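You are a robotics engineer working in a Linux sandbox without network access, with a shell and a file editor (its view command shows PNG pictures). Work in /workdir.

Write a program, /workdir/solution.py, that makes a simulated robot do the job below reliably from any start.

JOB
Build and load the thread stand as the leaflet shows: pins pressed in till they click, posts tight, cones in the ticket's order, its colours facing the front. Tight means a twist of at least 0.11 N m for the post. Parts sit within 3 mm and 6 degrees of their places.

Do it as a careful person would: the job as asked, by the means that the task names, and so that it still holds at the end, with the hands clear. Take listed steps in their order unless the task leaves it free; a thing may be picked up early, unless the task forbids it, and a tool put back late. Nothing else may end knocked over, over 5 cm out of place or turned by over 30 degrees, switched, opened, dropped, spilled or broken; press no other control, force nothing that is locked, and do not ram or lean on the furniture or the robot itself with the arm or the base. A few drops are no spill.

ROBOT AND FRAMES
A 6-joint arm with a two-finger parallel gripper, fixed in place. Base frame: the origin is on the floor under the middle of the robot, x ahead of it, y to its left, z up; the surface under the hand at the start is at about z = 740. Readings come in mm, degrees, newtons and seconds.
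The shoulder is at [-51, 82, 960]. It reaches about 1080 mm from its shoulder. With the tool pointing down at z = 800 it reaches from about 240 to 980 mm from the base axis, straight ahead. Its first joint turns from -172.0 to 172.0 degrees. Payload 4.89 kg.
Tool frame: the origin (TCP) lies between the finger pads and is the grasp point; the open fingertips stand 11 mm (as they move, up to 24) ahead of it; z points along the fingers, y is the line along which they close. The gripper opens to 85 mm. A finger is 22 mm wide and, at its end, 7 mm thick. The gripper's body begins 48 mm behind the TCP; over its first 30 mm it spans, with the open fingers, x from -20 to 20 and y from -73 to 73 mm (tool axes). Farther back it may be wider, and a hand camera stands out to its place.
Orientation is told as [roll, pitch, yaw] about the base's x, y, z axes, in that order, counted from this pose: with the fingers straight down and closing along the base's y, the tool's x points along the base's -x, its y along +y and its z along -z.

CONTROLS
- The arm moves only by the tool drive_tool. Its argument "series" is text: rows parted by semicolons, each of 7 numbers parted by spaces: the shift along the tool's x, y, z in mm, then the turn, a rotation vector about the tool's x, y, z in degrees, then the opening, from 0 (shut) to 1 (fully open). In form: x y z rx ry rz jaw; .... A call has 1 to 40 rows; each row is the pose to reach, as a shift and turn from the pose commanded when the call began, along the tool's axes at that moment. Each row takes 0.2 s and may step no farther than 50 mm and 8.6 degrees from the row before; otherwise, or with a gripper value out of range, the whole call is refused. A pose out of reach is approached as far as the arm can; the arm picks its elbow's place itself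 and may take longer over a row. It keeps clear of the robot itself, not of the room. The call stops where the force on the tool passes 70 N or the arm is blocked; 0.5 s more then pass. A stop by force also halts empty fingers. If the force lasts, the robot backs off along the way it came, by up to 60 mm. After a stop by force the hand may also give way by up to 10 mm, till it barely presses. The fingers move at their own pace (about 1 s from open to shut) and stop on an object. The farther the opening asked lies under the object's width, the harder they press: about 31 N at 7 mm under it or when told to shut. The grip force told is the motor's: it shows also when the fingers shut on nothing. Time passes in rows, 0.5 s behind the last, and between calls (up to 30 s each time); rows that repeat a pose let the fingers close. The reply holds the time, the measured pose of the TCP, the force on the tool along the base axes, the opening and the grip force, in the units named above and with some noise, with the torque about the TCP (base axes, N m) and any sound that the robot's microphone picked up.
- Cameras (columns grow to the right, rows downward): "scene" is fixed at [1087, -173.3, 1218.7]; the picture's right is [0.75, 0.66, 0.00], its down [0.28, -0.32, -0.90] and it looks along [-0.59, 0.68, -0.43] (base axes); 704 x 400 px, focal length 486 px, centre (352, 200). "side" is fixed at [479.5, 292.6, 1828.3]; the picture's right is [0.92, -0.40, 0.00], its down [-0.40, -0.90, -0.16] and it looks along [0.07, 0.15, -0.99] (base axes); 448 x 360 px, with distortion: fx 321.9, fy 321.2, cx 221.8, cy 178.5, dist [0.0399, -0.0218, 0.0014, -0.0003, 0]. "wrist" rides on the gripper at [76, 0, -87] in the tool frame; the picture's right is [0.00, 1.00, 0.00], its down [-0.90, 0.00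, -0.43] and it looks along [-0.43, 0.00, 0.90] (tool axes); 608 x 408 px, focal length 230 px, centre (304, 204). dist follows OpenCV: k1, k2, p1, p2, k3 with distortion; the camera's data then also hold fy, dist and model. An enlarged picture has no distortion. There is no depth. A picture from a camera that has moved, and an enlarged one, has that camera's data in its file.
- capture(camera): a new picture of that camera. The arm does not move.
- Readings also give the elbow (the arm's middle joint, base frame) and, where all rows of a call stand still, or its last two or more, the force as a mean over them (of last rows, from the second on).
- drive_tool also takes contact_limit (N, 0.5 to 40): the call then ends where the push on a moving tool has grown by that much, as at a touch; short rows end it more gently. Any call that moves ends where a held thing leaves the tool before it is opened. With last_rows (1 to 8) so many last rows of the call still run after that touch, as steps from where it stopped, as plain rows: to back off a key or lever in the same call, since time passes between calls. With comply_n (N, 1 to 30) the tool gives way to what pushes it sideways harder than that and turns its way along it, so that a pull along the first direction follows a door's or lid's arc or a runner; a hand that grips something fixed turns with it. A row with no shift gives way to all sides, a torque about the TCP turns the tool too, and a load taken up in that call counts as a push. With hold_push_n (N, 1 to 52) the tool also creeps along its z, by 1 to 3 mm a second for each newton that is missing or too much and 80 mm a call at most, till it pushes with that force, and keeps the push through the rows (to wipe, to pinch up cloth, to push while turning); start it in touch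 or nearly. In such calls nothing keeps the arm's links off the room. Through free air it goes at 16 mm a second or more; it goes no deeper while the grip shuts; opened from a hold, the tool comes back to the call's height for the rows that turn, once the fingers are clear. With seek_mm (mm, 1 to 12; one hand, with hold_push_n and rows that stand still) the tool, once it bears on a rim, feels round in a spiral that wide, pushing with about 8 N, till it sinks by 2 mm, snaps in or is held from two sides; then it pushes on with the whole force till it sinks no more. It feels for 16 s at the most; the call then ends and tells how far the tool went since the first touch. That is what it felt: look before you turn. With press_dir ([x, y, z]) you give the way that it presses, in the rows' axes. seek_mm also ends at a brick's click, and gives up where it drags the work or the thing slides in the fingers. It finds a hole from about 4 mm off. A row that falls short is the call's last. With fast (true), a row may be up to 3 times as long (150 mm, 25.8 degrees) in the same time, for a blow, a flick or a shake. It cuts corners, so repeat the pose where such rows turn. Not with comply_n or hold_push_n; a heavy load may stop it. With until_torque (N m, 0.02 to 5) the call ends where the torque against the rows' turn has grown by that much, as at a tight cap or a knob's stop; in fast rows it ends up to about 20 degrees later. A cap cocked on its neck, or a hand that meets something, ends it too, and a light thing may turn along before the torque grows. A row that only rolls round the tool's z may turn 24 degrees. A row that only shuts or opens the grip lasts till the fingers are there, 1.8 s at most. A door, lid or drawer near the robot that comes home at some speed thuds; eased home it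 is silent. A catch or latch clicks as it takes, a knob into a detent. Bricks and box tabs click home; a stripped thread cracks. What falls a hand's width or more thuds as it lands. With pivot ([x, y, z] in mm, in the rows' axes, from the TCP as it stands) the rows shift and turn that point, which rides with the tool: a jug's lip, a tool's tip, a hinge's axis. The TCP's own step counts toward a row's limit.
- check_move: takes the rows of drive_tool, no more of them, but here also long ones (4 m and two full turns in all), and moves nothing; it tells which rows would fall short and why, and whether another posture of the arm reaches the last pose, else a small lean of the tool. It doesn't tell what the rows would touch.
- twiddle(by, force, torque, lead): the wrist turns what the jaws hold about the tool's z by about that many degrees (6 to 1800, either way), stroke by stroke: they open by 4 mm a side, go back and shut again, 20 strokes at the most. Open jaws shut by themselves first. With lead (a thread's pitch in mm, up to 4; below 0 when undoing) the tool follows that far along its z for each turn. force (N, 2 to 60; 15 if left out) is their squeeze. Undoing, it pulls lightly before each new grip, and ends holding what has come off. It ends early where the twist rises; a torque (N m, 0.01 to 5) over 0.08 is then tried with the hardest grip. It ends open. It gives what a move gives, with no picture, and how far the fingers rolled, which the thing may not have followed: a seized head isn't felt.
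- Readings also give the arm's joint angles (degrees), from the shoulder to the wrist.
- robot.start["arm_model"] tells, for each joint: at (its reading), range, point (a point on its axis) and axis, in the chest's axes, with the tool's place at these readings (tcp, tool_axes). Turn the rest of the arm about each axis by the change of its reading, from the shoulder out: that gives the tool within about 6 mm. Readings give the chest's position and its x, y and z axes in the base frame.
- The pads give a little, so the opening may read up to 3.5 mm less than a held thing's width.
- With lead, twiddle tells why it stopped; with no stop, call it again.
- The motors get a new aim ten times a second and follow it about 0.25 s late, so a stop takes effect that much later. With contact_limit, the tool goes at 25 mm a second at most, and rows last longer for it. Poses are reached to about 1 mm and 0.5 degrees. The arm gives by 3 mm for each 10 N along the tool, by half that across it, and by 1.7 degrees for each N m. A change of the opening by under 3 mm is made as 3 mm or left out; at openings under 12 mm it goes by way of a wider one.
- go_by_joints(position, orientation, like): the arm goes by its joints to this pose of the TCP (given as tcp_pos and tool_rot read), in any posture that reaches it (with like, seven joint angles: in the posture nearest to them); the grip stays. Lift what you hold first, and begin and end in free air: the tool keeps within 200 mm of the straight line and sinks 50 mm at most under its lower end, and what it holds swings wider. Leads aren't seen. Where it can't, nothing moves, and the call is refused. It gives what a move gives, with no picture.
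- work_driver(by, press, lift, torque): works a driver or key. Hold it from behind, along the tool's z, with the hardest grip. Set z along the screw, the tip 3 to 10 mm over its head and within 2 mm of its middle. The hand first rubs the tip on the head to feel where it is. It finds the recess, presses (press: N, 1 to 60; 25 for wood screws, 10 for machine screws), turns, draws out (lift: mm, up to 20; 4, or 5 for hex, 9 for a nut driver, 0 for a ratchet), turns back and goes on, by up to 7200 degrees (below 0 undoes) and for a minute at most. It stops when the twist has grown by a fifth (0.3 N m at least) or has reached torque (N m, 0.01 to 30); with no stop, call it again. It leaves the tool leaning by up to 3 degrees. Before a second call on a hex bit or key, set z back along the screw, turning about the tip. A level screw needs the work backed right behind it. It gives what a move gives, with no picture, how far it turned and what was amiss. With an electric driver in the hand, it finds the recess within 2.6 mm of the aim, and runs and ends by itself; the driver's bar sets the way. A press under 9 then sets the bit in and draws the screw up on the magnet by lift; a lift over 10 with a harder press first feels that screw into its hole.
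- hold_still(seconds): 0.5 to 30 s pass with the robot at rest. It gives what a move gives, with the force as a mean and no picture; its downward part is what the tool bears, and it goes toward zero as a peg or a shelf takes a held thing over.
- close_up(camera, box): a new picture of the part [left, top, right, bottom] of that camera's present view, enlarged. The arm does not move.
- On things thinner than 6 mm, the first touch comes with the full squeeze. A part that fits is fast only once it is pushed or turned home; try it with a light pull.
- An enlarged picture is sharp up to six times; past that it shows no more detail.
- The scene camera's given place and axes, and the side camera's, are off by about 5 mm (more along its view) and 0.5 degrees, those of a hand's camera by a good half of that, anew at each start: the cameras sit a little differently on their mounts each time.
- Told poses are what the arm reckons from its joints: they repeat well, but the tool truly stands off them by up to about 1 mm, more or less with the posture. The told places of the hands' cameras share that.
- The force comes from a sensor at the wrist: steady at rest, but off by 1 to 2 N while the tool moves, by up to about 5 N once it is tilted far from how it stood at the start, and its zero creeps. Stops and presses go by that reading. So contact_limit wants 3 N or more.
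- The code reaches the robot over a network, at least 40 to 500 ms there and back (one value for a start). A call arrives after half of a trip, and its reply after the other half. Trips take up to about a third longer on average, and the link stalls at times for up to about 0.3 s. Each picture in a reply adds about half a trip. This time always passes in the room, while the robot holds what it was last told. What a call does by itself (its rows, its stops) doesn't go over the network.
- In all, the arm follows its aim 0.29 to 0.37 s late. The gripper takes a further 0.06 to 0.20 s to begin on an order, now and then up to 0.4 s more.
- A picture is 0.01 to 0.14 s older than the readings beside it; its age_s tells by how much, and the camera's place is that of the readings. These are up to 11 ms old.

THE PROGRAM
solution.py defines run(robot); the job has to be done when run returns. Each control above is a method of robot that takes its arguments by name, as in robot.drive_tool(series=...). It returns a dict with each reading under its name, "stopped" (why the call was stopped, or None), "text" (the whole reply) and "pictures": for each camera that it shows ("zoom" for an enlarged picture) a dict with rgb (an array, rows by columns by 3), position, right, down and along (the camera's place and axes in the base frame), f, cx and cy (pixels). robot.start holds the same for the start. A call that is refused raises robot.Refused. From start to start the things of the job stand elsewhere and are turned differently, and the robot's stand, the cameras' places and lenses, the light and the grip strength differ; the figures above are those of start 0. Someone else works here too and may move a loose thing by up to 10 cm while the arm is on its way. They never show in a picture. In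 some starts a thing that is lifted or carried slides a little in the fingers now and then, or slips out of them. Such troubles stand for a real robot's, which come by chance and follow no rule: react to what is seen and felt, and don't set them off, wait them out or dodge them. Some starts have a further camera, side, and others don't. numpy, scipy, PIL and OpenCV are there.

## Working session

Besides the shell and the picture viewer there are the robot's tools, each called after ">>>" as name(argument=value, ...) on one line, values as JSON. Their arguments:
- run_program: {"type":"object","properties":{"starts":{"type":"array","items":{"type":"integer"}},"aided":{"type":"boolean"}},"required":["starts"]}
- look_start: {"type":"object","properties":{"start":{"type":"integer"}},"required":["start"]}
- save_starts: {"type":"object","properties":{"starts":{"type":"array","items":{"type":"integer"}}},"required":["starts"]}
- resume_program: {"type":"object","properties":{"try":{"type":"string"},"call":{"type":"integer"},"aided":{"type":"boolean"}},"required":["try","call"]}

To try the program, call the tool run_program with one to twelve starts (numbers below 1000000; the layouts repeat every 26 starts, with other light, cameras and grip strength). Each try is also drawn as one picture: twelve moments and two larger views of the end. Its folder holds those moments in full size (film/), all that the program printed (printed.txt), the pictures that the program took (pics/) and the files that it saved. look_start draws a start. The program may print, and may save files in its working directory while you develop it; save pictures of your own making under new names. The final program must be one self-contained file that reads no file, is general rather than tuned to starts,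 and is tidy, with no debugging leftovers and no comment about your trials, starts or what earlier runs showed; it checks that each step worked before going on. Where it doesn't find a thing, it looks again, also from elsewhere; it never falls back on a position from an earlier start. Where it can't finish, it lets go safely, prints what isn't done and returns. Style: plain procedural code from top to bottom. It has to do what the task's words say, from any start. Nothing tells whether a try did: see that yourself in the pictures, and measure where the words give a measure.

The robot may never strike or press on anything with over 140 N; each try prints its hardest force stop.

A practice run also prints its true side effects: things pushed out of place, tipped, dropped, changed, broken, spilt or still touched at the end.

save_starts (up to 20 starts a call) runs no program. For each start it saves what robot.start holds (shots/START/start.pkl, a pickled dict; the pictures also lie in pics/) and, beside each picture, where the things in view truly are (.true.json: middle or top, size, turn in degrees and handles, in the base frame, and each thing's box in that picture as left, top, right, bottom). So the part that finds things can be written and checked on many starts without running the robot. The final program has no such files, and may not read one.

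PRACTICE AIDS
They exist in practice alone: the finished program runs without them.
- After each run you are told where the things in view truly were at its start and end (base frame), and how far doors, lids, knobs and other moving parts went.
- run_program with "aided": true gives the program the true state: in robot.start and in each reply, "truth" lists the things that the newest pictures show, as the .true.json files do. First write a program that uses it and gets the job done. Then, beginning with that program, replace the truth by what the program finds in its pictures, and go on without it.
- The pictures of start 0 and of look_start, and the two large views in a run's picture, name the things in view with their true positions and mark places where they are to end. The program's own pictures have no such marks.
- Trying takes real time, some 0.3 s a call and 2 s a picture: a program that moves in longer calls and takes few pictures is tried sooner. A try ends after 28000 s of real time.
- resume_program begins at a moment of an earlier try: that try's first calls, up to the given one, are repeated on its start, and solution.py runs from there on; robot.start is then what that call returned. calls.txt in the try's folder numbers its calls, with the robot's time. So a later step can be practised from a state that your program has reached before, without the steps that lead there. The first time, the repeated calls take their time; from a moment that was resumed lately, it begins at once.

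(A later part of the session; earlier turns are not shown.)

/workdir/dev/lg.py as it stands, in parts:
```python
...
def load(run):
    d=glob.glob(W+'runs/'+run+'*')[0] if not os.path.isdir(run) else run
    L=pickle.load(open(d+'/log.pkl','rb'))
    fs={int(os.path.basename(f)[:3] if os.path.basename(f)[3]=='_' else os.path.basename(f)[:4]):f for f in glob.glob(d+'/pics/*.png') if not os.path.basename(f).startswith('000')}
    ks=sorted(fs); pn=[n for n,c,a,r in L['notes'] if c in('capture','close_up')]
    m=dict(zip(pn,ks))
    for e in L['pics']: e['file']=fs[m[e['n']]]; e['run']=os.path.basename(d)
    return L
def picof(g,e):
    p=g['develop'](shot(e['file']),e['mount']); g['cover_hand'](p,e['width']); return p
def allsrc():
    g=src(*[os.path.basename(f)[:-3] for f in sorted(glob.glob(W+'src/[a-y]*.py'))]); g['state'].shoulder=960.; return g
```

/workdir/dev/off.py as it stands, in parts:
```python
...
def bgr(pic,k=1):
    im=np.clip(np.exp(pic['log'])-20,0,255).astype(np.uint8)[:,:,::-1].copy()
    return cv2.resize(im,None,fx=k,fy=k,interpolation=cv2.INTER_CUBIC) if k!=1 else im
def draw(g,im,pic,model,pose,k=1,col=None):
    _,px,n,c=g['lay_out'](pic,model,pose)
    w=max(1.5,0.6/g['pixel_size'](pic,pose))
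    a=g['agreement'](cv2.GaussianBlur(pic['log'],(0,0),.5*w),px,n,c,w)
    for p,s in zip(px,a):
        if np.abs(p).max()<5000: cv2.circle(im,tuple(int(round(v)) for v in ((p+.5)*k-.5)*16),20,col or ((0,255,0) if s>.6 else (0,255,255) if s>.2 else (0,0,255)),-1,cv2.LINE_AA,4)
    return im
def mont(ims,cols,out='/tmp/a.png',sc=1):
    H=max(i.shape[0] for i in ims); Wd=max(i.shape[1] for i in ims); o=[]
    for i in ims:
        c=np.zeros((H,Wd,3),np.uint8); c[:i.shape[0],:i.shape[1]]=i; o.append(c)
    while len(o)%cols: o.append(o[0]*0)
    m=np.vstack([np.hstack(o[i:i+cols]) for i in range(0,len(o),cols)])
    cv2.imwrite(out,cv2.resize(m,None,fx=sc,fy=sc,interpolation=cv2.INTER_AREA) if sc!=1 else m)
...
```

```bash
cd /workdir && cat src/g_handle.py src/h_steps.py src/z_debug.py build.py dev/off.py dev/lg.py
```

```text
# ---------------------------------------------------------------- picking up and setting down

def held_pin_edges(eye):
    return np.vstack([ring(3.5, 3, -0.5 * BRIGHT, 8, facing=heading(eye), span=150), ring(6, 12, -0.5 * BRIGHT, 12, facing=heading(eye), span=170),
                      flanks(eye, 6, 13, 6, 26, -0.5 * BRIGHT, 6)])


def held_post_edges(eye):
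    return np.vstack([ring(7, 0.5, EITHER, 14, facing=heading(eye), span=160), flanks(eye, 7, 2, 7, 105, EITHER, 12)])


def held_seat_edges(eye):
    return np.vstack([ring(22, 0, -BRIGHT, 20, facing=heading(eye), span=130), ring(6.8, 22, -0.3 * BRIGHT, 12), ring(9.5, 22, 0.3 * BRIGHT, 12)])


def held_cone_edges(eye):
    return np.vstack([ring(22, 4, -BRIGHT, 16, facing=heading(eye), span=130), flanks(eye, 22, 6, 20.3, 32, EITHER, 5),
                      ring(5, 85, -BRIGHT, 12), ring(8, 85, 0.5 * BRIGHT, 12)])


def ticket_edges(eye):
    return np.vstack([line((-30, -1, 48), (30, -1, 48), EITHER, 10), line((30, 1, 48), (-30, 1, 48), EITHER, 10)]
                     + [line((x, y, 16), (x, y, 48), EITHER, 6) for x in (-30, 30) for y in (-1, 1)])


def racked_ticket_edges(eye):
    """The ticket's stand, which holds it to within a millimetre."""
    return np.vstack([outline(eye, -40, 40, -20, 20, 0, 0, WOOD, 5), outline(eye, -35.6, 35.6, -7, 7, 14, 14, EITHER, 8)])


# height: where on the part the pads pinch it; depth: how far ahead of the TCP that is;
# open, squeeze, width, loose: openings to approach, to hold, when holding, to let go;
# rise: from the grip up to free air; entry: from its place up to free air.
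GRIPS = {kind: SimpleNamespace(**dict(zip("height depth open squeeze width loose rise entry edges held_edges".split(), values))) for kind, values in {
    "pin": (53, 5, 34, 0, 12, 28, 45, 18, pin_edges, held_pin_edges),
    "post": (140, 4, 44, 0, 21.7, 38, 55, 18, post_edges, held_post_edges),
    "seat": (11.5, 18, 46, 0, 24.6, 34, 40, 64, seat_edges, held_seat_edges),
    "cone": (57, 15, 60, 25, 38.3, 47, 45, 62, cone_edges, held_cone_edges),
    "rail": (6, 20, 40, 0, 22, 34, 40, 24, rail_edges, rail_edges),
    "ticket": (35, 15, 22, 0, 2, 14, 40, 20, racked_ticket_edges, ticket_edges)}.items()}

LOOSE = ["holder", "stand", "rail", "seat", "cone"]
ROUND = ("pin", "post", "seat", "cone")


def column(pose, rise):
    return [raised(pose, by) for by in np.linspace(0, rise, 2 + int(rise / 15))]


def plan_place(kind, held, goal):
    """(worth, hand pose) of the best way to hold the part, gripped like this, at its goal."""
    options = [(-np.inf, None)]
    for angle in range(0, 360, {"rail": 180, "ticket": 360}.get(kind, 15)):
        pose = goal @ turn(z=angle) @ inverse(held)
        path = column(pose, GRIPS[kind].entry)
        if all(map(reachable, path)):
            room = clearance(path, hand_beads(GRIPS[kind].loose), [state.held])
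            options.append((min(room, 12) - abs(wrap(unfold(pose)[3] - base_yaw())) / 60, pose))
    return max(options, key=lambda option: option[0])


def grasp_pose(kind, pose, yaw, lean):
    return hand_pose(apply(pose, (0, 0, GRIPS[kind].height)), yaw, lean) @ shift(z=-GRIPS[kind].depth)


def plan_grasp(part, goal):
    """The hand's yaw and lean with most room, both where the part stands and where it goes."""
    kind, pose, grip = part["kind"], pose_of(part), GRIPS[part["kind"]]
    options = []
    for lean in (0, 7, 14, 21, 28, -10):
        held = inverse(grasp_pose(kind, np.eye(4), 0, lean))
        at_goal = 12 if kind == "ticket" else plan_place(kind, held, goal)[0]
        for angle in range(0, 360, 15 if kind in ROUND else 180):
            yaw = angle + (base_yaw() if kind in ROUND else heading(pose[:2, 0]))
            path = column(grasp_pose(kind, pose, yaw, lean), grip.rise + 10)
            if all(map(reachable, path)):
                sight = beads(CAMERA[:3, 3] * 0.85, CAMERA[:3, 3] * 0.3 + [0, 0, grip.rise], 4) if kind in ROUND else np.zeros((0, 4))
                room = min(clearance(path, hand_beads(grip.open), [part, part["on"]]), clearance(path[-2:-1], np.vstack([BODY_BEADS, sight]), [part]) + 4)
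                options.append((min(room, 11) + min(at_goal, 8) - abs(lean) / 5 - abs(wrap(yaw - base_yaw())) / 90, yaw, lean, room, at_goal))
    if not options:
        raise Trouble(f"the {kind} is out of reach")
    dbg("grasp", kind, np.array(max(options)))  #D
    return max(options)[1:3]


def locate(part):
    """Measures a waiting part from close by; None if it is not where it was."""
    kind, pose = part["kind"], pose_of(part)
    if kind == "rail":
        pic = wide_picture()
    else:
        pic = close_picture(apply(pose, GRIPS[kind].edges(apply(inverse(pose), hand_now()[:3, 3]))[:, :3]))
    seen, score = fit(pic, GRIPS[kind].edges, pose, 5, 0 if kind in ROUND else 2, 0.7)
    dbg_tag("locate", kind=kind, est=seen, guess=pose)  #D
    dbg("locate", kind, score, seen[:2, 3] - pose[:2, 3], dbg_err(kind, seen))  #D
    return seen if score > 0.3 else None


def pick_up(choose, goal):
    for attempt in range(4):
        try:
            return try_pick(choose, goal)
        except Trouble as trouble:
            dbg("retry", trouble)
            if state.held or attempt == 3:
                raise


def try_pick(choose, goal):
    """Finds the part that choose names, looks at it closely and lifts it."""
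    take_stock([look_down(pose_of(choose())[:3, 3], base_yaw(), 1010)], LOOSE)
    part = choose()
    kind, grip = part["kind"], GRIPS[part["kind"]]
    yaw, lean = plan_grasp(part, goal)
    travel(raised(grasp_pose(kind, pose_of(part), yaw, lean), grip.rise), grip.open)
    pose = locate(part)
    if pose is None:
        raise Trouble(f"the {kind} is not where it was seen")
    if kind in ROUND:
        pose = shift(*pose[:3, 3]) @ turn(z=yaw)
    else:
        yaw += wrap(heading(pose[:2, 0]) - heading(pose_of(part)[:2, 0]))
    grasp = grasp_pose(kind, pose, yaw, lean)
    move(raised(grasp, grip.rise - 5))
    if feel(grasp, 5.0):
        move(raised(grasp, grip.rise))
        raise Trouble(f"the fingers met something on the way to the {kind}")
    held = inverse(hand_now()) @ pose
    held[1, 3] = 0.0
    set_opening(grip.squeeze)
    dbg("width", state.reply["grip_width"], state.reply["grasp_force"], state.reply["force"])  #D
    if abs(state.reply["grip_width"] - grip.width) > 3.5 or state.reply["grip_width"] < 0.5:
        set_opening(grip.open)
        move(raised(grasp, grip.rise))
        raise Trouble(f"the fingers did not close on the {kind}")
    forget(part)
    state.held = dict(part, on=None, pose=held)
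    move(raised(grasp, grip.rise), 10.0)
    check_held()  #D


def check_held():
    """Looks how the part sits in the fingers."""
    kind, grip = state.held["kind"], GRIPS[state.held["kind"]]
    if state.reply["grip_width"] < max(0.5, grip.width - 8):
        raise Trouble(f"the {kind} slipped out of the fingers")
    plane = turn(x=90)
    model = moved_model(grip.held_edges, inverse(plane) @ state.held["pose"])
    points = apply(hand_now() @ plane, model(apply(inverse(plane), CAMERA[:3, 3]))[:, :3])
    pic = wide_picture() if kind == "rail" else close_picture(points)
    seen = refine([pic], model, hand_now() @ plane, (1, 1, 0.3, 0.5, 0.3, 2), 1.5)
    dbg_tag("held", kind=kind, est=seen @ inverse(plane) @ state.held["pose"])  #D
    dbg("held", kind, match(pic, model, seen), untwist(inverse(hand_now() @ plane) @ seen), dbg_err(kind, hand_now() @ state.held["pose"]))  #D


def check_base():
    """Makes sure of the base's place; it stands loose and may have been moved."""
    pic = wide_picture()
    seen, score = fit(pic, base_edges, base_pose(), 6, 1, 1.0)
    dbg_tag("base", est=seen)  #D
    dbg("base", score, untwist(inverse(base_pose()) @ seen)[[0, 1, 5]])  #D


def bring(goal):
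    """Carries the held part to just above its goal and gives the hand's pose at the goal."""
    kind = state.held["kind"]
    worth, home = plan_place(kind, state.held["pose"], base_pose() @ goal)
    if home is None:
        raise Trouble(f"the {kind}'s place is out of reach")
    dbg("place", kind, worth, wrap(unfold(home)[3] - base_yaw()))  #D
    travel(raised(home, GRIPS[kind].entry))
    check_base()
    check_held()
    return home


def height_over(home):
    """How far the hand would stand over this pose if nothing pressed on it."""
    return hand_now()[2, 3] - home[2, 3]


def let_go(goal):
    part, state.held = state.held, None
    set_opening(GRIPS[part["kind"]].loose)
    state.aim = hand_now()
    state.things.append(dict(part, on=one("base"), pose=goal))


def withdraw(by):
    glide([within_reach(pose) for pose in between(state.aim, raised(state.aim, by), 15)])
# ---------------------------------------------------------------- the leaflet's steps

def nearest(kind):
    return min(waiting(kind), key=lambda thing: np.hypot(*(pose_of(thing)[:2, 3] - FIRST_AXIS)))


def press_pin(x):
    goal = shift(x, 0, -12)
    pick_up(lambda: nearest("pin"), base_pose() @ goal)
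    home = bring(goal)
    state.sounds = []
    feel(raised(home, -4), 8.0, 2.0)
    dbg("touch", height_over(home), untwist(inverse(home) @ hand_now())[:2])  #D
    if height_over(home) > 10:
        raise Trouble("the pin missed its hole")
    drive([state.aim] * 12, hold_push_n=26, press_dir=list(-state.aim[2, :3]))
    dbg("pushed", height_over(home), state.reply["force"], state.sounds)  #D
    let_go(goal)
    withdraw(45)
    if not state.sounds:
        top = hand_pose(apply(base_pose() @ goal, (0, 0, 69 + 23.5)), base_yaw())
        travel(raised(top, 15), 0.0)
        feel(raised(top, -4), 5.0, 2.0)
        drive([state.aim] * 15, hold_push_n=50)
        dbg("top pushed", height_over(top), state.reply["force"], state.sounds)  #D
        withdraw(45)


def screw_post(x):
    goal = shift(x, 0, 0)
    pick_up(lambda: nearest("post"), base_pose() @ goal)
    home = bring(shift(x, 0, 5))
    feel(raised(home, -6), 4.0, 1.0)
    dbg("touch", height_over(home), untwist(inverse(home) @ hand_now())[:2])  #D
    if abs(state.aim[2, 2]) < 0.999:
        set_opening(42)
        state.aim = hand_now()
        move(grasp_pose("post", base_pose() @ shift(x, 0, 5), unfold(state.aim)[3], 0))
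    for _ in range(4):
        reply = call("twiddle", by=1800, lead=1.25, torque=0.2)
        if reply["stopped"]:
            break
    dbg("screwed", reply["text"].splitlines()[-3:])  #D
    state.aim = hand_now()
    let_go(goal)
    withdraw(55)


def slip_on(choose, goal):
    pick_up(choose, base_pose() @ goal)
    home = bring(goal)
    feel(raised(home, -4), 4.0, 3.0)
    dbg("touch", height_over(home), untwist(inverse(home) @ hand_now())[:2], state.reply["force"])  #D
    if height_over(home) > 5:
        raise Trouble("it did not go home")
    let_go(goal)
    withdraw(50)


def read_ticket():
    """The ticket's four colours from left to right; also notes which side is its front."""
    take_stock([look_down(pose_of(one("stand"))[:3, 3], base_yaw(), 1010)], LOOSE)
    ticket = one("ticket")
    if pose_of(ticket)[:3, 1] @ base_pose()[:3, 1] < 0:
        ticket["pose"] = ticket["pose"] @ turn(z=180)
    for _ in range(2):
        pose = pose_of(ticket)
        options = [hand_pose(apply(pose, (0, -130, 300)), heading(pose[:2, 1]) + twisted) @ shift(*-CAMERA[:3, 3]) for twisted in (0, 60, -60, 90, -90)]
        travel(next(filter(reachable, options), options[0]), 85.0)
        patches = [apply(pose, [(x + dx, -1, z) for dx in (-2.5, 0, 2.5) for z in (21, 24, 27)]) for x in (-21, -7, 7, 21)]
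        pic = close_picture(np.vstack(patches), 25)
        paper = np.percentile(sample(pic["log"], project(pic, apply(pose, line((-27, -1, 35), (27, -1, 35), EITHER, 20)[:, :3]))), 70, axis=0)
        colours = [np.median(sample(pic["log"], project(pic, points)), axis=0) - paper for points in patches]
        dbg_tag("ticket")  #D
        dbg("ticket", np.array(colours))  #D
        if sum(np.ptp(colour) > 0.2 for colour in colours) >= 3:
            return [chroma(colour) for colour in colours]
        ticket["pose"] = ticket["pose"] @ turn(z=180)
    raise Trouble("the ticket could not be read")


def cone_for(colours):
    """The waiting cone that belongs to the first of the ticket's remaining colours."""
    cones = waiting("cone")
    costs = np.array([[np.linalg.norm(cone["colour"] - colour) for cone in cones] for colour in colours])
    dbg("costs", costs[0])  #D
    return cones[dict(zip(*linear_sum_assignment(costs)))[0]]


def insert_ticket():
    """The hand leans forward, so that it keeps clear of the rail, and rights the ticket as it sinks in."""
    goal = shift(0, SLOT, 0)
    pick_up(lambda: one("ticket"), base_pose() @ goal)
    held = state.held["pose"]

    def hand_for(height, tilt):
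        return base_pose() @ goal @ shift(z=height) @ turn(x=tilt) @ inverse(held)

    travel(shift(*-40 * base_pose()[:3, 1]) @ hand_for(24, 18))
    check_base()
    move(hand_for(24, 18), 10.0)
    check_held()
    for height, tilt in ((13, 15), (9, 12), (6, 8), (-2, 3.5)):
        touched = feel(hand_for(height, tilt), 4.0, 1.5)
        dbg("ticket", height, touched, untwist(inverse(base_pose() @ goal) @ hand_now() @ held), state.reply["force"])  #D
        if touched:
            break
    let_go(goal)
    move(hand_for(0, 7))
    set_opening(28)
    glide([hand_for(*step) for step in ((1, 10), (2, 12), (7, 15), (15, 18), (22, 20), (30, 20))])
    move(shift(*-70 * base_pose()[:3, 1]) @ state.aim, 10.0)


def run(robot):
    state.robot, state.reply, state.sounds = robot, robot.start, []
    state.aim, state.opening, state.mount = hand_now(), 85.0, np.eye(4)
    state.shoulder = robot.start["chest position"][2]
    state.things, state.held = [], None
    try:
        get_bearings()
        for x in HOLES[::-1]:
            press_pin(x)
        for x in STUDS[::-1]:
            screw_post(x)
        for x in HOLES:
            slip_on(lambda: nearest("seat"), shift(x))
        colours = read_ticket()
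        for index, x in enumerate(HOLES):
            slip_on(lambda: cone_for(colours[index:]), shift(x, 0, 5))
        slip_on(lambda: one("rail"), shift(z=149))
        insert_ticket()
        look_down(base_pose()[:3, 3], base_yaw())
    except Trouble as trouble:
        print("Not done:", trouble)
        call("capture", camera="scene")  #D
        wide_picture()  #D
    finally:  #D
        dbg_save()  #D
import pickle  #D
LOG = dict(pics=[], notes=[])  #D
NAMES = {'seat': 'cone seat', 'cone': 'embroidery cone', 'rail': 'guide rail', 'ticket': 'colour ticket', 'pin': 'spool pin', 'post': 'post'}  #D
HEIGHT = dict(seat=22, cone=85, rail=12, ticket=48, pin=69, post=165)  #D
def dbg(*a):  #D
    with open('dbg.txt', 'a') as f: print(f"[{LOG.get('n', 0)}]", *[np.round(v, 2).tolist() if isinstance(v, (np.ndarray, float, np.floating)) else v for v in a], file=f)  #D
def dbg_call(control, arguments):  #D
    LOG['n'] = LOG.get('n', 0) + 1  #D
    r = state.reply  #D
    if r.get('truth') and r.get('pictures'): LOG['truth'] = r['truth']  #D
    heard = [l for l in r['text'].splitlines() if l.startswith('heard')]  #D
    LOG['notes'].append((LOG['n'], control, {k: v for k, v in arguments.items() if k != 'series'}, {k: v for k, v in r.items() if k not in ('pictures', 'truth')}))  #D
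    if r.get('stopped') or heard: dbg('   ', control, str(r['stopped'])[:17] + '..' + str(r['stopped'])[-28:], heard, r['tcp_pos'], r['force'], r['grip_width'])  #D
def dbg_pic(pic):  #D
    LOG['pics'].append(dict(n=LOG['n'], mount=state.mount, hand=hand_now(), width=state.reply['grip_width'], truth=state.reply.get('truth'), held=state.held and dict(state.held), things=[(t['kind'], pose_of(t), t['on'] and t['on']['kind']) for t in state.things]))  #D
def dbg_tag(tag, **kw):  #D
    LOG['pics'][-1].update(tag=tag, **kw)  #D
def dbg_err(kind, pose):  #D
    c = [t for t in LOG.get('truth', []) if t['name'] == NAMES.get(kind)]  #D
    if not c: return ''  #D
    mid = apply(pose, (0, 0, HEIGHT[kind] / 2))  #D
    t = min(c, key=lambda t: np.linalg.norm(t['centre'] - mid))  #D
    return f"err{np.round(mid - t['centre'], 1).tolist()} tilt {np.degrees(np.arccos(min(1, pose[2, 2]))):.1f}/{t['tilt']}"  #D
def dbg_world():  #D
    B = inverse(base_pose())  #D
    dbg('base', base_pose()[:2, 3], heading(base_pose()[:2, 0]), ' '.join(f"{t['kind']}{np.round((B @ pose_of(t))[:2, 3]).astype(int).tolist()}{t.get('match', 0):.2f}" for t in state.things if t['on'] is None))  #D
def dbg_save():  #D
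    pickle.dump(LOG, open('log.pkl', 'wb'))  #D
import sys, glob, re
final = 'final' in sys.argv
parts = [open(f).read() for f in sorted(glob.glob('/workdir/src/*.py'))]
extra = [a for a in sys.argv[1:] if a.endswith('.py')]
text = '\n\n'.join(p.rstrip('\n') + '\n' for p in parts + [open(e).read() for e in extra])
if final:
    text = ''.join(l for l in text.splitlines(True) if not l.rstrip().endswith('#D')).rstrip('\n') + '\n'
open('/workdir/solution.py', 'w').write(text)
compile(text, 'solution.py', 'exec'); print(len(text.splitlines()), 'lines')
import json, glob, pickle, sys, os
import numpy as np, cv2
W='/workdir/'
def src(*names):
    g={}
    for n in names: exec(compile(open(W+'src/'+n+'.py').read(),n,'exec'),g)
    return g
def shot(f):
    f=f[:-4] if f.endswith('.png') else f
    d=json.load(open(f+'.json')); d={k:(np.array(v) if isinstance(v,list) else v) for k,v in d.items()}
    d['rgb']=cv2.imread(f+'.png')[:,:,::-1].copy(); return d
def bgr(pic,k=1):
    im=np.clip(np.exp(pic['log'])-20,0,255).astype(np.uint8)[:,:,::-1].copy()
    return cv2.resize(im,None,fx=k,fy=k,interpolation=cv2.INTER_CUBIC) if k!=1 else im
def draw(g,im,pic,model,pose,k=1,col=None):
    _,px,n,c=g['lay_out'](pic,model,pose)
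    w=max(1.5,0.6/g['pixel_size'](pic,pose))
    a=g['agreement'](cv2.GaussianBlur(pic['log'],(0,0),.5*w),px,n,c,w)
    for p,s in zip(px,a):
        if np.abs(p).max()<5000: cv2.circle(im,tuple(int(round(v)) for v in ((p+.5)*k-.5)*16),20,col or ((0,255,0) if s>.6 else (0,255,255) if s>.2 else (0,0,255)),-1,cv2.LINE_AA,4)
    return im
def mont(ims,cols,out='/tmp/a.png',sc=1):
    H=max(i.shape[0] for i in ims); Wd=max(i.shape[1] for i in ims); o=[]
    for i in ims:
        c=np.zeros((H,Wd,3),np.uint8); c[:i.shape[0],:i.shape[1]]=i; o.append(c)
    while len(o)%cols: o.append(o[0]*0)
    m=np.vstack([np.hstack(o[i:i+cols]) for i in range(0,len(o),cols)])
    cv2.imwrite(out,cv2.resize(m,None,fx=sc,fy=sc,interpolation=cv2.INTER_AREA) if sc!=1 else m)
def top(g,pic,pose,hx,hy,res,grid=10):
    "rectified view on the xy plane of pose, y up"
    x,y=np.meshgrid(np.arange(-hx,hx,res),-np.arange(-hy,hy,res))
    im=g['sample'](pic['log'],g['project'](pic,g['apply'](pose,np.stack([x,y,0*x],-1))))
    im=np.clip(np.nan_to_num(np.exp(im)-20),0,255).astype(np.uint8)[:,:,::-1].copy()
    if grid:
        for v in np.arange(-(hx//grid)*grid,hx,grid):
            for w in np.arange(-(hy//grid)*grid,hy,grid):
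                cv2.circle(im,(int(round((v+hx)/res)),int(round((hy-w)/res))),1,(0,0,255) if v==0 or w==0 else (255,255,0),-1)
    return im
import sys; sys.path.insert(0,'/workdir/dev')
from off import *
def load(run):
    d=glob.glob(W+'runs/'+run+'*')[0] if not os.path.isdir(run) else run
    L=pickle.load(open(d+'/log.pkl','rb'))
    fs={int(os.path.basename(f)[:3] if os.path.basename(f)[3]=='_' else os.path.basename(f)[:4]):f for f in glob.glob(d+'/pics/*.png') if not os.path.basename(f).startswith('000')}
    ks=sorted(fs); pn=[n for n,c,a,r in L['notes'] if c in('capture','close_up')]
    m=dict(zip(pn,ks))
    for e in L['pics']: e['file']=fs[m[e['n']]]; e['run']=os.path.basename(d)
    return L
def picof(g,e):
    p=g['develop'](shot(e['file']),e['mount']); g['cover_hand'](p,e['width']); return p
def allsrc():
    g=src(*[os.path.basename(f)[:-3] for f in sorted(glob.glob(W+'src/[a-y]*.py'))]); g['state'].shoulder=960.; return g
```

```bash
cd /workdir && ls runs | tail -30 && cat runs/015_start8/dbg.txt | cut -c1-220 | tail -50; cat /tmp/t7.py
```

```text
009_start0
010_start0
011_start0
011_start1
011_start10
011_start12
011_start14
011_start15
011_start2
011_start3
011_start4
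011_start5
011_start7
011_start9
012_start0
013_start0
014_start0
014_start1
015_start10
015_start11
015_start12
015_start13
015_start2
015_start3
015_start4
015_start5
015_start6
015_start7
015_start8
015_start9
[183]     drive_tool stopped in row 24..as far along as the tool got [] [564.1, 553.8, 790.0] [-0.3, -0.1, 1.9] 24.8
[183] touch 0.2 [-0.13, -0.59] [-0.3, -0.1, 1.9]
[188] grasp seat [16.43, 44.92, 0.0, 14.98, 5.43]
[191] locate seat 0.95 [0.12, -0.12] err[-0.7, 0.7, 0.0] tilt 0.0/0
[194] width 24.8 36.7 [0.7, -0.3, 1.0]
[196] held seat 0.67 [-1.56, 2.09, -0.68, -0.03, 0.0, -1.17] err[-0.4, 0.2, -0.2] tilt 0.4/0
[196] place seat 5.41 0.08
[200] base 0.76 [-0.62, -0.64, 0.37]
[201] held seat 0.71 [-1.43, 1.98, -0.76, -0.03, 0.0, -0.91] err[-0.2, 0.4, -0.3] tilt 0.2/0
[202]     drive_tool stopped in row 24..as far along as the tool got [] [607.2, 509.9, 789.6] [0.2, -0.3, 2.0] 24.8
[202] touch 0.0 [0.43, -0.28] [0.2, -0.3, 2.0]
[207] grasp seat [16.43, 44.92, 0.0, 14.98, 5.43]
[210] locate seat 0.97 [0.01, 0.13] err[-0.5, 0.3, 0.0] tilt 0.0/0
[213] width 24.8 36.8 [-0.3, 0.2, 1.6]
[215] held seat 0.7 [-1.55, 1.95, -0.59, -0.06, 0.0, -1.09] err[-0.4, 0.1, -0.3] tilt 0.4/0
[215] place seat 5.61 0.08
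[219] base 0.77 [-0.18, -0.43, 0.42]
[220] held seat 0.7 [-1.29, 1.69, -0.61, -0.35, 0.0, -0.8] err[0.2, -0.4, -0.2] tilt 0.1/0
[221]     drive_tool stopped in row 24..as far along as the tool got [] [651.2, 466.0, 789.9] [0.1, -0.4, 0.9] 24.8
[221] touch 0.1 [0.24, -0.43] [0.1, -0.4, 0.9]
[226] grasp seat [15.5, 44.92, 0.0, 14.98, 4.5]
[229] locate seat 0.91 [-0.12, 0.11] err[-0.7, 0.9, 0.0] tilt 0.0/0
[232] width 24.4 36.9 [0.5, 0.0, 1.9]
[234] held seat 0.67 [-1.07, 2.12, -1.07, 0.19, -0.0, -1.25] err[0.5, 0.2, -0.1] tilt 0.0/0
[234] place seat 4.59 29.98
[238] base 0.79 [0.02, -0.3, 0.36]
[239] held seat 0.66 [-1.5, 1.43, -0.76, -0.05, 0.0, -0.84] err[0.8, -0.5, -0.7] tilt 0.0/0
[240]     drive_tool stopped in row 24..as far along as the tool got [] [695.0, 423.0, 789.1] [0.3, -0.6, 1.6] 24.4
[240] touch -0.1 [-0.46, -0.33] [0.3, -0.6, 1.6]
[248] ticket [[-0.7900000214576721, -1.059999942779541, -0.5299999713897705], [-0.17000000178813934, -0.49000000953674316, -0.4099999964237213], [-0.18000000715255737, -0.3799999952316284, -1.340000033378601], [-1.059999
[248] costs [0.4399999976158142, 1.100000023841858, 0.6499999761581421, 0.7400000095367432]
[251] costs [0.33000001311302185, 1.0700000524520874, 0.7400000095367432, 0.6499999761581421]
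[251] grasp cone [19.0, 44.92, 0.0, 54.5, 11.0]
[254] locate cone 0.03 [-2.69, 4.12] err[-84.4, 55.1, -0.5] tilt 0.0/0
[254] retry the cone is not where it was seen
[254] costs [0.33000001311302185, 1.0700000524520874, 0.7400000095367432, 0.6499999761581421]
[257] costs [0.4000000059604645, 1.059999942779541, 0.7400000095367432, 0.33000001311302185]
[257] grasp cone [19.0, 44.92, 0.0, 30.14, 11.0]
[260] locate cone 0.02 [2.72, -5.05] err[-79.0, 45.9, -0.5] tilt 0.0/0
[260] retry the cone is not where it was seen
[260] costs [0.4000000059604645, 1.059999942779541, 0.7400000095367432, 0.33000001311302185]
[263] costs [0.4000000059604645, 1.059999942779541, 0.75, 0.33000001311302185]
[263] grasp cone [19.0, 44.92, 0.0, 30.02, 11.0]
[266] locate cone 0.02 [-1.97, -0.69] err[-83.7, 50.3, -0.5] tilt 0.0/0
[266] retry the cone is not where it was seen
[266] costs [0.4000000059604645, 1.059999942779541, 0.75, 0.33000001311302185]
[269] costs [0.4000000059604645, 1.059999942779541, 0.75, 0.33000001311302185]
[269] grasp cone [19.0, 44.92, 0.0, 30.15, 11.0]
[272] locate cone 0.02 [2.69, -4.19] err[-79.0, 46.8, -0.5] tilt 0.0/0
[272] retry the cone is not where it was seen
import sys; sys.path.insert(0,'/workdir/dev')
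from lg import *
g=allsrc(); L=load(sys.argv[1]); ims=[]
for e in L['pics']:
    if e.get('tag') in sys.argv[2].split(',') and (len(sys.argv)<4 or e.get('kind') in sys.argv[3].split(',')):
        p=picof(g,e); t=e['tag']
        m=g['base_edges'] if t=='base' else getattr(g['GRIPS'][e['kind']],'edges' if t=='locate' else 'held_edges')
        im=draw(g,bgr(p),p,m,e['est']); cv2.putText(im,f"{e['n']} {t}",(3,14),0,.5,(255,0,0),1); ims.append(im)
mont(ims[-12:],4,sc=.75)
```

View /workdir/start0/pics/000_scene.png

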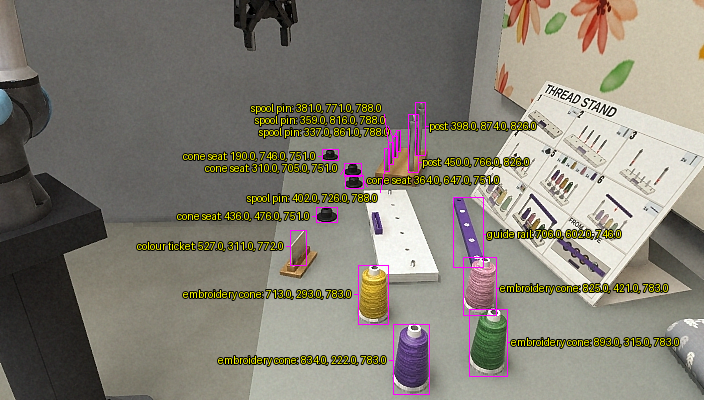

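```bash
cd /workdir && cat runs/015_start8/dbg.txt | cut -c1-200 | grep -v "held\|base 0\|place\|width" | head -60; cat > /tmp/s8.py <<'E'
import sys; sys.path.insert(0,'/workdir/dev')
from lg import *
g=allsrc(); L=load('015_start8'); ims=[]
for e in L['pics']:
    if e['n'] in (251,257,263):
        p=picof(g,e); im=bgr(p)
        for pose in g['find_cones'](p):
            ps,sc=g['fit'](p,g['cone_edges'],pose,6,0,2.0); print(e['n'],ps[:2,3].round(),round(sc,2)); draw(g,im,p,g['cone_edges'],ps)
        print([ (t['centre']) for t in e['truth'] if 'embroid' in t['name']])
        print([ (k,np.round(P[:2,3]).tolist()) for k,P,o in e['things'] if k=='cone'])
        ims.append(im)
mont(ims,2)
E
python3 /tmp/s8.py
```

```text
[38] calib 30 [0.44, -1.93, 0.48, -0.12, 0.06, -0.17, -1.2, -0.95, 0.19] 0.13
[38] base [628.84, 488.31] -45.08 base[0, 0]0.97 leaflet[-36, 231]0.93 holder[-326, 71]0.86 stand[118, -157]0.87 rail[75, 131]0.99 seat[-114, -168]1.00 seat[-297, -175]1.00 seat[-233, -73]1.00 seat[-4
[41] grasp pin [18.67, 74.92, 0.0, 12.48, 12.0]
[44] locate pin 0.96 [0.22, 0.06] err[-0.4, 0.7, 0.5] tilt 0.0/0
[54]     drive_tool stopped in row 10..as far along as the tool got [] [695.0, 422.4, 811.5] [0.4, -0.4, 0.9] 12.0
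[54] touch 5.6 [-0.28, -0.39]
[55]     drive_tool None..None ['heard: snap'] [695.3, 422.6, 805.7] [-3.5, -2.3, 25.9] 12.0
[55] pushed -0.2 [-3.5, -2.3, 25.9] ['heard: snap']
[60] grasp pin [19.0, 44.92, 0.0, 12.04, 12.0]
[63] locate pin 0.92 [0.43, 0.13] err[-0.1, 0.3, 0.5] tilt 0.0/0
[74]     drive_tool stopped in row 8:..as far along as the tool got [] [651.7, 466.6, 813.2] [-0.3, -0.5, -2.3] 12.0
[74] touch 7.4 [-0.63, -0.74]
[75]     drive_tool None..None ['heard: snap'] [651.6, 466.6, 805.8] [-4.4, -5.6, 24.8] 12.0
[75] pushed 0.0 [-4.4, -5.6, 24.8] ['heard: snap']
[80] grasp pin [18.5, 89.92, 0.0, 17.23, 12.0]
[83] locate pin 0.95 [0.13, -0.06] err[-0.6, 0.7, 0.5] tilt 0.0/0
[94]     drive_tool stopped in row 9:..as far along as the tool got [] [607.8, 510.3, 812.6] [1.5, -0.5, -3.0] 11.6
[94] touch 6.5 [-0.67, -0.58]
[95]     drive_tool None..None ['heard: snap'] [607.7, 510.3, 805.8] [-2.6, -3.9, 25.0] 11.6
[95] pushed -0.3 [-2.6, -3.9, 25.0] ['heard: snap']
[100] grasp pin [17.6, 44.92, 7.0, 15.54, 12.0]
[103] locate pin 0.97 [0.62, 0.43] err[-0.8, 0.7, 0.5] tilt 0.0/0
[114]     drive_tool stopped in row 8:..as far along as the tool got [] [563.6, 554.2, 816.5] [0.1, 0.1, 2.0] 12.0
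[114] touch 9.9 [-1.61, -0.4]
[115] pushed 3.8 [-1.6, -2.6, 25.1] []
[121]     drive_tool stopped in row 9:..as far along as the tool got [] [563.2, 554.8, 846.0] [-0.9, 0.1, 0.8] 0.0
[122]     drive_tool stopped in row 5:..pose is now the measured one ['heard: snap'] [564.5, 555.4, 841.3] [-0.7, -1.0, 2.6] 0.0
[122] top pushed 0.8 [-0.7, -1.0, 2.6] ['heard: snap']
[126] grasp post [19.0, 44.92, 0.0, 63.05, 12.0]
[129] locate post 0.68 [-0.06, -0.1] err[-1.0, 0.8, 0.5] tilt 0.0/0
[140]     drive_tool stopped in row 20..as far along as the tool got [] [734.5, 384.0, 908.9] [0.2, -0.9, -2.0] 21.2
[140] touch 0.4 [-0.8, -0.72]
[142]     twiddle the twist at the ..rose to the torque asked for [] [734.8, 384.2, 904.5] [0.0, 0.6, 0.4] 32.0
[142] screwed ['fingers rolled: 366.0', 'strokes: 5', 'stopped: the twist at the wrist rose to the torque asked for']
[147] grasp post [16.2, 44.92, 14.0, 131.85, 12.0]
[150] locate post 0.63 [1.21, 1.08] err[-0.2, 1.3, 0.5] tilt 0.0/0
[160]     drive_tool stopped in row 20..as far along as the tool got [] [524.3, 592.5, 908.7] [0.2, -0.5, 0.6] 21.2
[160] touch 0.3 [-0.31, 0.08]
[164]     twiddle the twist at the ..rose to the torque asked for [] [523.6, 592.2, 905.7] [-0.5, 0.2, 0.8] 32.0
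[164] screwed ['fingers rolled: 380.0', 'strokes: 5', 'stopped: the twist at the wrist rose to the torque asked for']
[169] grasp seat [15.5, 44.92, 0.0, 14.98, 4.5]
[172] locate seat 0.94 [0.07, 0.19] err[0.0, 1.0, 0.0] tilt 0.0/0
[183]     drive_tool stopped in row 24..as far along as the tool got [] [564.1, 553.8, 790.0] [-0.3, -0.1, 1.9] 24.8
[183] touch 0.2 [-0.13, -0.59] [-0.3, -0.1, 1.9]
[188] grasp seat [16.43, 44.92, 0.0, 14.98, 5.43]
[191] locate seat 0.95 [0.12, -0.12] err[-0.7, 0.7, 0.0] tilt 0.0/0
[202]     drive_tool stopped in row 24..as far along as the tool got [] [607.2, 509.9, 789.6] [0.2, -0.3, 2.0] 24.8
[202] touch 0.0 [0.43, -0.28] [0.2, -0.3, 2.0]
[207] grasp seat [16.43, 44.92, 0.0, 14.98, 5.43]
[210] locate seat 0.97 [0.01, 0.13] err[-0.5, 0.3, 0.0] tilt 0.0/0
[221]     drive_tool stopped in row 24..as far along as the tool got [] [651.2, 466.0, 789.9] [0.1, -0.4, 0.9] 24.8
[221] touch 0.1 [0.24, -0.43] [0.1, -0.4, 0.9]
[226] grasp seat [15.5, 44.92, 0.0, 14.98, 4.5]
[229] locate seat 0.91 [-0.12, 0.11] err[-0.7, 0.9, 0.0] tilt 0.0/0
[240]     drive_tool stopped in row 24..as far along as the tool got [] [695.0, 423.0, 789.1] [0.3, -0.6, 1.6] 24.4
[240] touch -0.1 [-0.46, -0.33] [0.3, -0.6, 1.6]
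[248] ticket [[-0.7900000214576721, -1.059999942779541, -0.5299999713897705], [-0.17000000178813934, -0.49000000953674316, -0.4099999964237213], [-0.18000000715255737, -0.3799999952316284, -1.34000003
[248] costs [0.4399999976158142, 1.100000023841858, 0.6499999761581421, 0.7400000095367432]
[251] costs [0.33000001311302185, 1.0700000524520874, 0.7400000095367432, 0.6499999761581421]
[251] grasp cone [19.0, 44.92, 0.0, 54.5, 11.0]
251 [682. 197.] 1.0
251 [766. 286.] 0.94
251 [835. 346.] 0.75
251 [592. 410.] 0.33
251 [723. 243.] 0.15
251 [800. 389.] 0.21
[[683.0, 197.0, 783.0], [835.0, 345.0, 783.0], [766.0, 286.0, 783.0], [903.0, 234.0, 783.0]]
[('cone', [683.0, 197.0]), ('cone', [766.0, 286.0]), ('cone', [903.0, 234.0]), ('cone', [835.0, 346.0])]
257 [766. 286.] 0.96
257 [763. 146.] 1.0
257 [835. 346.] 0.8
257 [758. 434.] 0.28
257 [603. 436.] 0.31
257 [592. 410.] 0.3
257 [798. 390.] 0.24
[[764.0, 146.0, 783.0], [835.0, 345.0, 783.0], [766.0, 286.0, 783.0], [903.0, 234.0, 783.0]]
[('cone', [682.0, 197.0]), ('cone', [766.0, 286.0]), ('cone', [835.0, 346.0]), ('cone', [903.0, 234.0])]
263 [766. 286.] 0.95
263 [763. 146.] 1.0
263 [835. 345.] 0.8
263 [759. 435.] 0.23
263 [799. 391.] 0.16
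263 [608. 432.] 0.24
[[764.0, 146.0, 783.0], [835.0, 345.0, 783.0], [766.0, 286.0, 783.0], [903.0, 234.0, 783.0]]
[('cone', [763.0, 146.0]), ('cone', [766.0, 286.0]), ('cone', [835.0, 346.0]), ('cone', [682.0, 197.0])]
```

View /tmp/a.png

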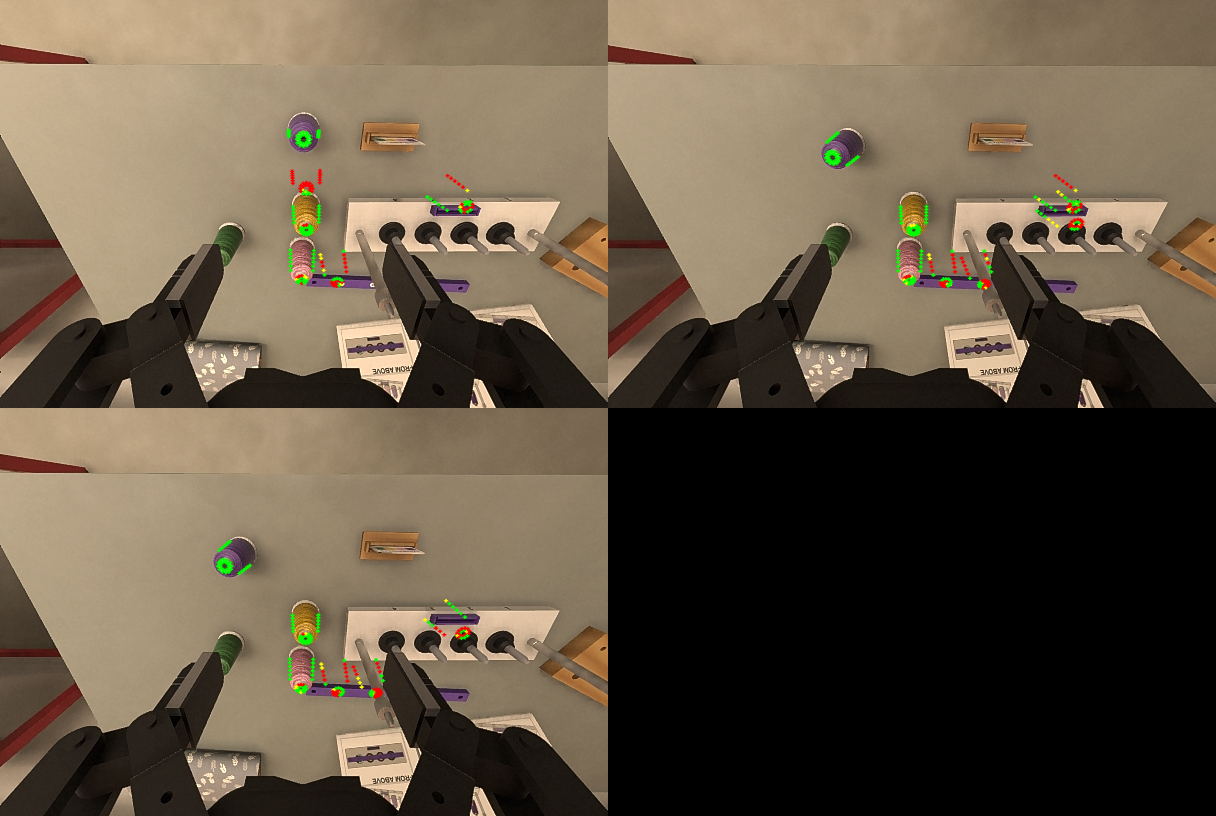

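```bash
cd /workdir && cat > /tmp/s9.py <<'E'
import sys; sys.path.insert(0,'/workdir/dev')
from lg import *
L=load('015_start8')
for n,c,a,r in L['notes']:
    if n in (114,115,121,122): print(n,a,r['text'])
E
python3 /tmp/s9.py | cut -c1-400; for s in 2 3 4 7 9 10 11 13; do echo == $s; grep -c "grasp " runs/015_start$s/dbg.txt; tail -5 runs/015_start$s/dbg.txt | cut -c1-200; done
```

```text
114 {'contact_limit': 8.0} clock: 237.1
tcp_pos: [563.6, 554.2, 816.5]
tool_rot: [-0.1, -7.1, 44.8]
force: [0.1, 0.1, 2.0]
torque: [-0.06, -0.02, 0.01]
grip_width: 12.0
grasp_force: 36.9
joint angles: [37.2, 42.7, 0.0, 82.9, 132.7, 89.2, -7.6]
elbow: [286.0, 180.1, 1272.1]
joints allow a turn about the tool's z of: [180.0, -160.0]
chest position: [0.0, 0.3, 960.0]
chest axes: [[1.0, 0.0, 0.0], [0.0, 1.0, 0.0], [0.0, 0.0, 1.0]]
stopped in row 8: the force on the tool changed by as much as was asked; the commanded pose now lies on the row's line, as far along as the tool got
115 {'hold_push_n': 26, 'press_dir': [np.float64(0.12360147674049282), np.float64(0.001731945079578382), np.float64(0.9923304264778999)]} clock: 240.4
tcp_pos: [564.1, 554.5, 810.4]
tool_rot: [-0.2, -7.4, 44.8]
force: [-1.6, -2.6, 25.1]
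mean force: [-1.64, -2.37, 21.0]
torque: [-0.23, 0.17, 0.02]
grip_width: 12.0
grasp_force: 36.7
joint angles: [37.2, 43.3, 0.0, 83.1, 133.7, 89.3, -7.5]
elbow: [288.0, 182.1, 1268.9]
joints allow a turn about the tool's z of: [180.0, -160.0]
chest position: [-0.4, -0.1, 960.0]
chest axes: [[1.0, 0.0, 0.0005], [0.0, 1.0, 0.0005], [-0.0005, -0.0005, 1.0]]
121 {'contact_limit': 5.0} clock: 251.9
tcp_pos: [563.2, 554.8, 846.0]
tool_rot: [0.0, 0.0, 45.3]
force: [-0.9, 0.1, 0.8]
torque: [-0.03, -0.14, 0.02]
grip_width: 0.0
grasp_force: 29.7
joint angles: [37.5, 43.1, 0.0, 74.7, 117.7, 90.0, -7.8]
elbow: [286.2, 181.9, 1270.0]
joints allow a turn about the tool's z of: [180.0, -160.0]
chest position: [0.0, 0.3, 960.0]
chest axes: [[1.0, 0.0, 0.0], [0.0, 1.0, 0.0], [0.0, 0.0, 1.0]]
stopped in row 9: the force on the tool changed by as much as was asked; the commanded pose now lies on the row's line, as far along as the tool got
122 {'hold_push_n': 50} clock: 253.5
tcp_pos: [564.5, 555.4, 841.3]
tool_rot: [-0.2, -0.4, 45.2]
force: [-0.7, -1.0, 2.6]
mean force: [-0.56, 0.06, 14.96]
torque: [0.01, -0.06, 0.03]
grip_width: 0.0
grasp_force: 26.6
joint angles: [37.5, 43.4, 0.0, 74.9, 118.8, 90.2, -7.7]
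elbow: [287.0, 183.8, 1269.3]
joints allow a turn about the tool's z of: [180.0, -160.0]
chest position: [0.0, 0.3, 960.0]
chest axes: [[1.0, 0.0, 0.0], [0.0, 1.0, 0.0], [0.0, 0.0, 1.0]]
heard: snap
stops so far: 1, the hardest at 70 N
stopped in row 5: the force on the tool passed its limit at 70 N (the readings are from after the stop); the commanded pose is now the measured one
== 2
1
[44] locate pin 0.8 [0.28, 0.19] err[-0.2, 0.6, 0.5] tilt 0.0/0
[47] width 12.0 36.8 [-0.1, -0.1, 0.2]
[49] held pin 0.45 [-2.99, 2.53, -0.14, -0.02, -0.0, -2.72] err[0.5, 0.4, 0.2] tilt 0.0/0
[49] place pin 12.0 0.13
[51]     drive_tool stopped in row 14..pose is now the measured one [] [587.7, 387.9, 872.0] [-0.2, 0.2, 0.5] 0.0
== 3
3
[84] locate pin 0.85 [0.19, 0.51] err[-0.4, -0.4, 0.5] tilt 0.0/0
[87] width 11.9 35.3 [0.3, 1.1, 0.5]
[89] held pin 0.63 [-1.83, 0.23, 0.57, -0.09, 0.0, -2.35] err[-0.6, 0.4, 0.3] tilt 0.0/0
[89] place pin 12.0 -0.06
[90]     drive_tool stopped in row 13..pose is now the measured one [] [572.0, 473.0, 857.3] [0.3, 0.7, -0.1] 0.0
== 4
3
[84] locate pin 0.81 [0.27, 0.64] err[-0.3, -0.5, 0.5] tilt 0.0/0
[87] width 12.0 35.6 [0.3, 0.3, -0.8]
[89] held pin 0.45 [-1.94, -0.14, 0.04, -0.22, 0.0, -2.72] err[-0.4, -0.1, 0.5] tilt 0.1/0
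[89] place pin 12.0 0.18
[91]     drive_tool stopped in row 9:..pose is now the measured one [] [577.5, 538.0, 887.2] [1.0, 0.7, -0.3] 0.0
== 7
4
[109] locate pin 0.96 [-0.28, 0.21] err[-0.4, -0.0, 0.5] tilt 0.0/0
[112] width 12.1 39.6 [-0.2, 0.0, 0.4]
[114] held pin 0.29 [-2.15, 0.1, -0.21, -0.23, 0.0, -2.72] err[-0.9, -0.4, -0.4] tilt 0.0/0
[114] place pin 12.0 -0.05
[116]     drive_tool stopped in row 12..pose is now the measured one ['heard: thud'] [562.9, 341.8, 993.5] [-0.3, 0.0, 0.3] 0.0
== 9
2
[69] place pin 12.0 -0.05
[73] base 0.81 [0.28, 0.15, 0.03]
[74] held pin 0.59 [0.72, 2.7, -0.01, 0.02, 0.0, 2.15] err[0.2, 1.1, 2.0] tilt 0.1/0
[75]     drive_tool stopped in row 8:..as far along as the tool got [] [651.9, 325.5, 817.1] [0.3, -0.4, 1.7] 11.8
[75] touch 11.1 [-0.73, 0.2]
== 10
14
[302] locate cone 0.89 [-0.04, 0.59] err[0.5, -0.8, -0.5] tilt 0.0/0
[305] width 38.5 43.9 [0.0, 0.3, 0.5]
[307] held cone 0.74 [-2.97, 2.69, 0.48, -0.66, -0.0, 0.39] err[-0.5, -0.3, 0.3] tilt 0.0/0
[307] place cone 11.0 59.89
[309]     drive_tool stopped in row 5:..pose is now the measured one ['heard: thud'] [723.2, 140.9, 1034.3] [-0.2, 0.1, -0.1] 25.2
== 11
3
[88] place pin 12.0 -0.03
[92] base 0.8 [-0.48, -0.01, 0.05]
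[93] held pin 0.5 [0.2, 1.6, 0.28, 0.16, -0.0, 1.29] err[0.4, 0.6, 0.8] tilt 0.0/0
[94]     drive_tool stopped in row 9:..as far along as the tool got [] [573.2, 474.4, 816.1] [-0.3, -0.5, 2.0] 11.5
[94] touch 10.0 [-0.16, 0.07]
== 13
13
[290] place cone 11.25 44.75
[294] base 0.74 [0.75, -0.1, 0.04]
[295] held cone 0.29 [-4.59, 3.55, 0.07, 0.16, 0.0, -1.73] err[-0.2, -0.2, 21.3] tilt 0.2/1
[296]     drive_tool stopped in row 16..as far along as the tool got [] [616.9, 500.8, 857.8] [0.7, 0.3, -0.3] 34.9
[296] touch 21.1 [0.34, -0.09] [0.7, 0.3, -0.3]
```

```bash
cd /workdir && for s in 2 3 4 5 6 7 8 9 10 11 12 13; do echo -n "$s: "; grep "held" runs/015_start$s/dbg.txt | sed -E 's/.*held ([a-z]+).*err\[[^,]*, [^,]*, ([^]]*)\].*/\1 \2/' | awk '{printf "%s%s ", substr($1,1,2), $2}'; echo; done; cat runs/015_start2/printed.txt | head; ls runs/015_start2
```

```text
2: pi0.2 
3: pi-0.0 pi-0.0 pi0.4 pi0.3 pi0.3 
4: pi-0.2 pi-0.2 pi0.2 pi-0.2 pi0.5 
5: pi0.3 pi0.1 pi-0.6 pi-0.1 pi0.2 pi-0.4 pi-0.3 pi-0.2 po0.6 po-0.1 po0.6 po0.3 se-0.5 se0.4 se0.3 se0.6 se0.5 se0.0 se0.0 se0.0 co0.0 co-0.2 co0.2 co-0.3 co0.1 co-0.2 co0.1 co0.1 ra-0.0 ra0.4 ti-0.4 ti0.3 
6: pi-0.4 pi-0.6 pi-0.5 pi-0.3 pi-0.1 pi0.0 pi0.4 pi0.4 po0.3 po0.2 po-0.1 po-0.3 se-0.6 se0.1 se-0.9 se-0.1 se-0.6 se-0.9 se-0.0 se-0.0 co0.5 co0.0 co-0.0 co0.3 co-0.4 co0.5 co0.5 co0.0 ra0.1 ra-0.2 ti-0.4 ti0.5 
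7: pi-0.2 pi0.0 pi-0.0 pi-0.2 pi-0.5 pi-0.5 pi-0.4 
8: pi0.2 pi0.1 pi0.7 pi0.4 pi-0.1 pi0.3 pi0.5 pi0.0 po-0.2 po-0.2 po-0.1 po0.6 se0.7 se-0.1 se-0.2 se-0.3 se-0.3 se-0.2 se-0.1 se-0.7 
9: pi-0.3 pi-0.5 pi0.1 pi2.0 
10: pi-0.3 pi0.0 pi-0.3 pi-0.0 pi0.0 pi-0.2 pi0.1 pi0.4 po0.0 po-0.1 po-0.0 po0.4 se-0.2 se0.6 se-0.1 se-0.5 se0.3 se-0.5 se-0.2 se-0.2 co0.7 co2.1 co-0.3 co0.1 co0.0 co0.2 co0.3 
11: pi-0.0 pi0.3 pi0.5 pi0.2 pi0.3 pi0.8 
12: pi-0.4 pi0.4 pi0.0 pi-0.7 pi0.1 pi0.5 pi0.7 pi-0.1 po7.2 po9.8 po-0.0 po0.1 se-0.2 se-0.5 se-0.1 se0.0 se0.1 se-0.1 se0.3 se0.5 co0.6 co-0.1 co0.1 co0.0 co-0.5 co-0.4 co0.4 co0.5 ra-0.4 ra-0.0 ti0.6 ti0.7 
13: pi0.8 pi0.4 pi0.2 pi0.1 pi-0.3 pi0.3 pi0.6 pi0.1 po-0.5 po0.0 po0.4 po0.5 se0.1 se0.1 se-0.4 se0.2 se-0.4 se0.1 se0.1 se-0.3 co0.1 co0.2 co-0.1 co-0.0 co20.4 co21.3 
Not done: the arm was stopped: stopped in row 14: the held thing left the tool; the commanded pose is now the measured one
calls.txt
dbg.txt
film
film.png
log.pkl
pics
printed.txt
solution.py
```

```bash
cd /workdir && cat > /tmp/s10.py <<'E'
import sys; sys.path.insert(0,'/workdir/dev')
from lg import *
ims=[]
for s in (2,3,4,7):
    fs=sorted(glob.glob(W+f'runs/015_start{s}/pics/*wrist.png')); ims.append(cv2.imread(fs[-1]))
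    L=load(f'015_start{s}'); print([ (t['centre'],t['tilt'],t['size'],t.get('turn')) for t in L['pics'][-1]['truth'] if t['name']=='spool pin' and t['tilt']>5])
print(L['pics'][-1]['truth'][0])
mont(ims,2)
E
python3 /tmp/s10.py
```

```text
[([569.0, 408.0, 766.0], 90, [12.0, 12.0, 69.0], None)]
[([602.0, 455.0, 766.0], 90, [12.0, 12.0, 69.0], None)]
[([631.0, 584.0, 754.0], 108, [12.0, 12.0, 69.0], None)]
[([561.0, 342.0, 766.0], 90, [12.0, 12.0, 69.0], None)]
{'name': 'cone seat', 'centre': [200.0, 440.0, 751.0], 'size': [44.0, 44.0, 22.0], 'yaw': 50.0, 'tilt': 0, 'foot_top_z': [740.0, 762.0]}
```

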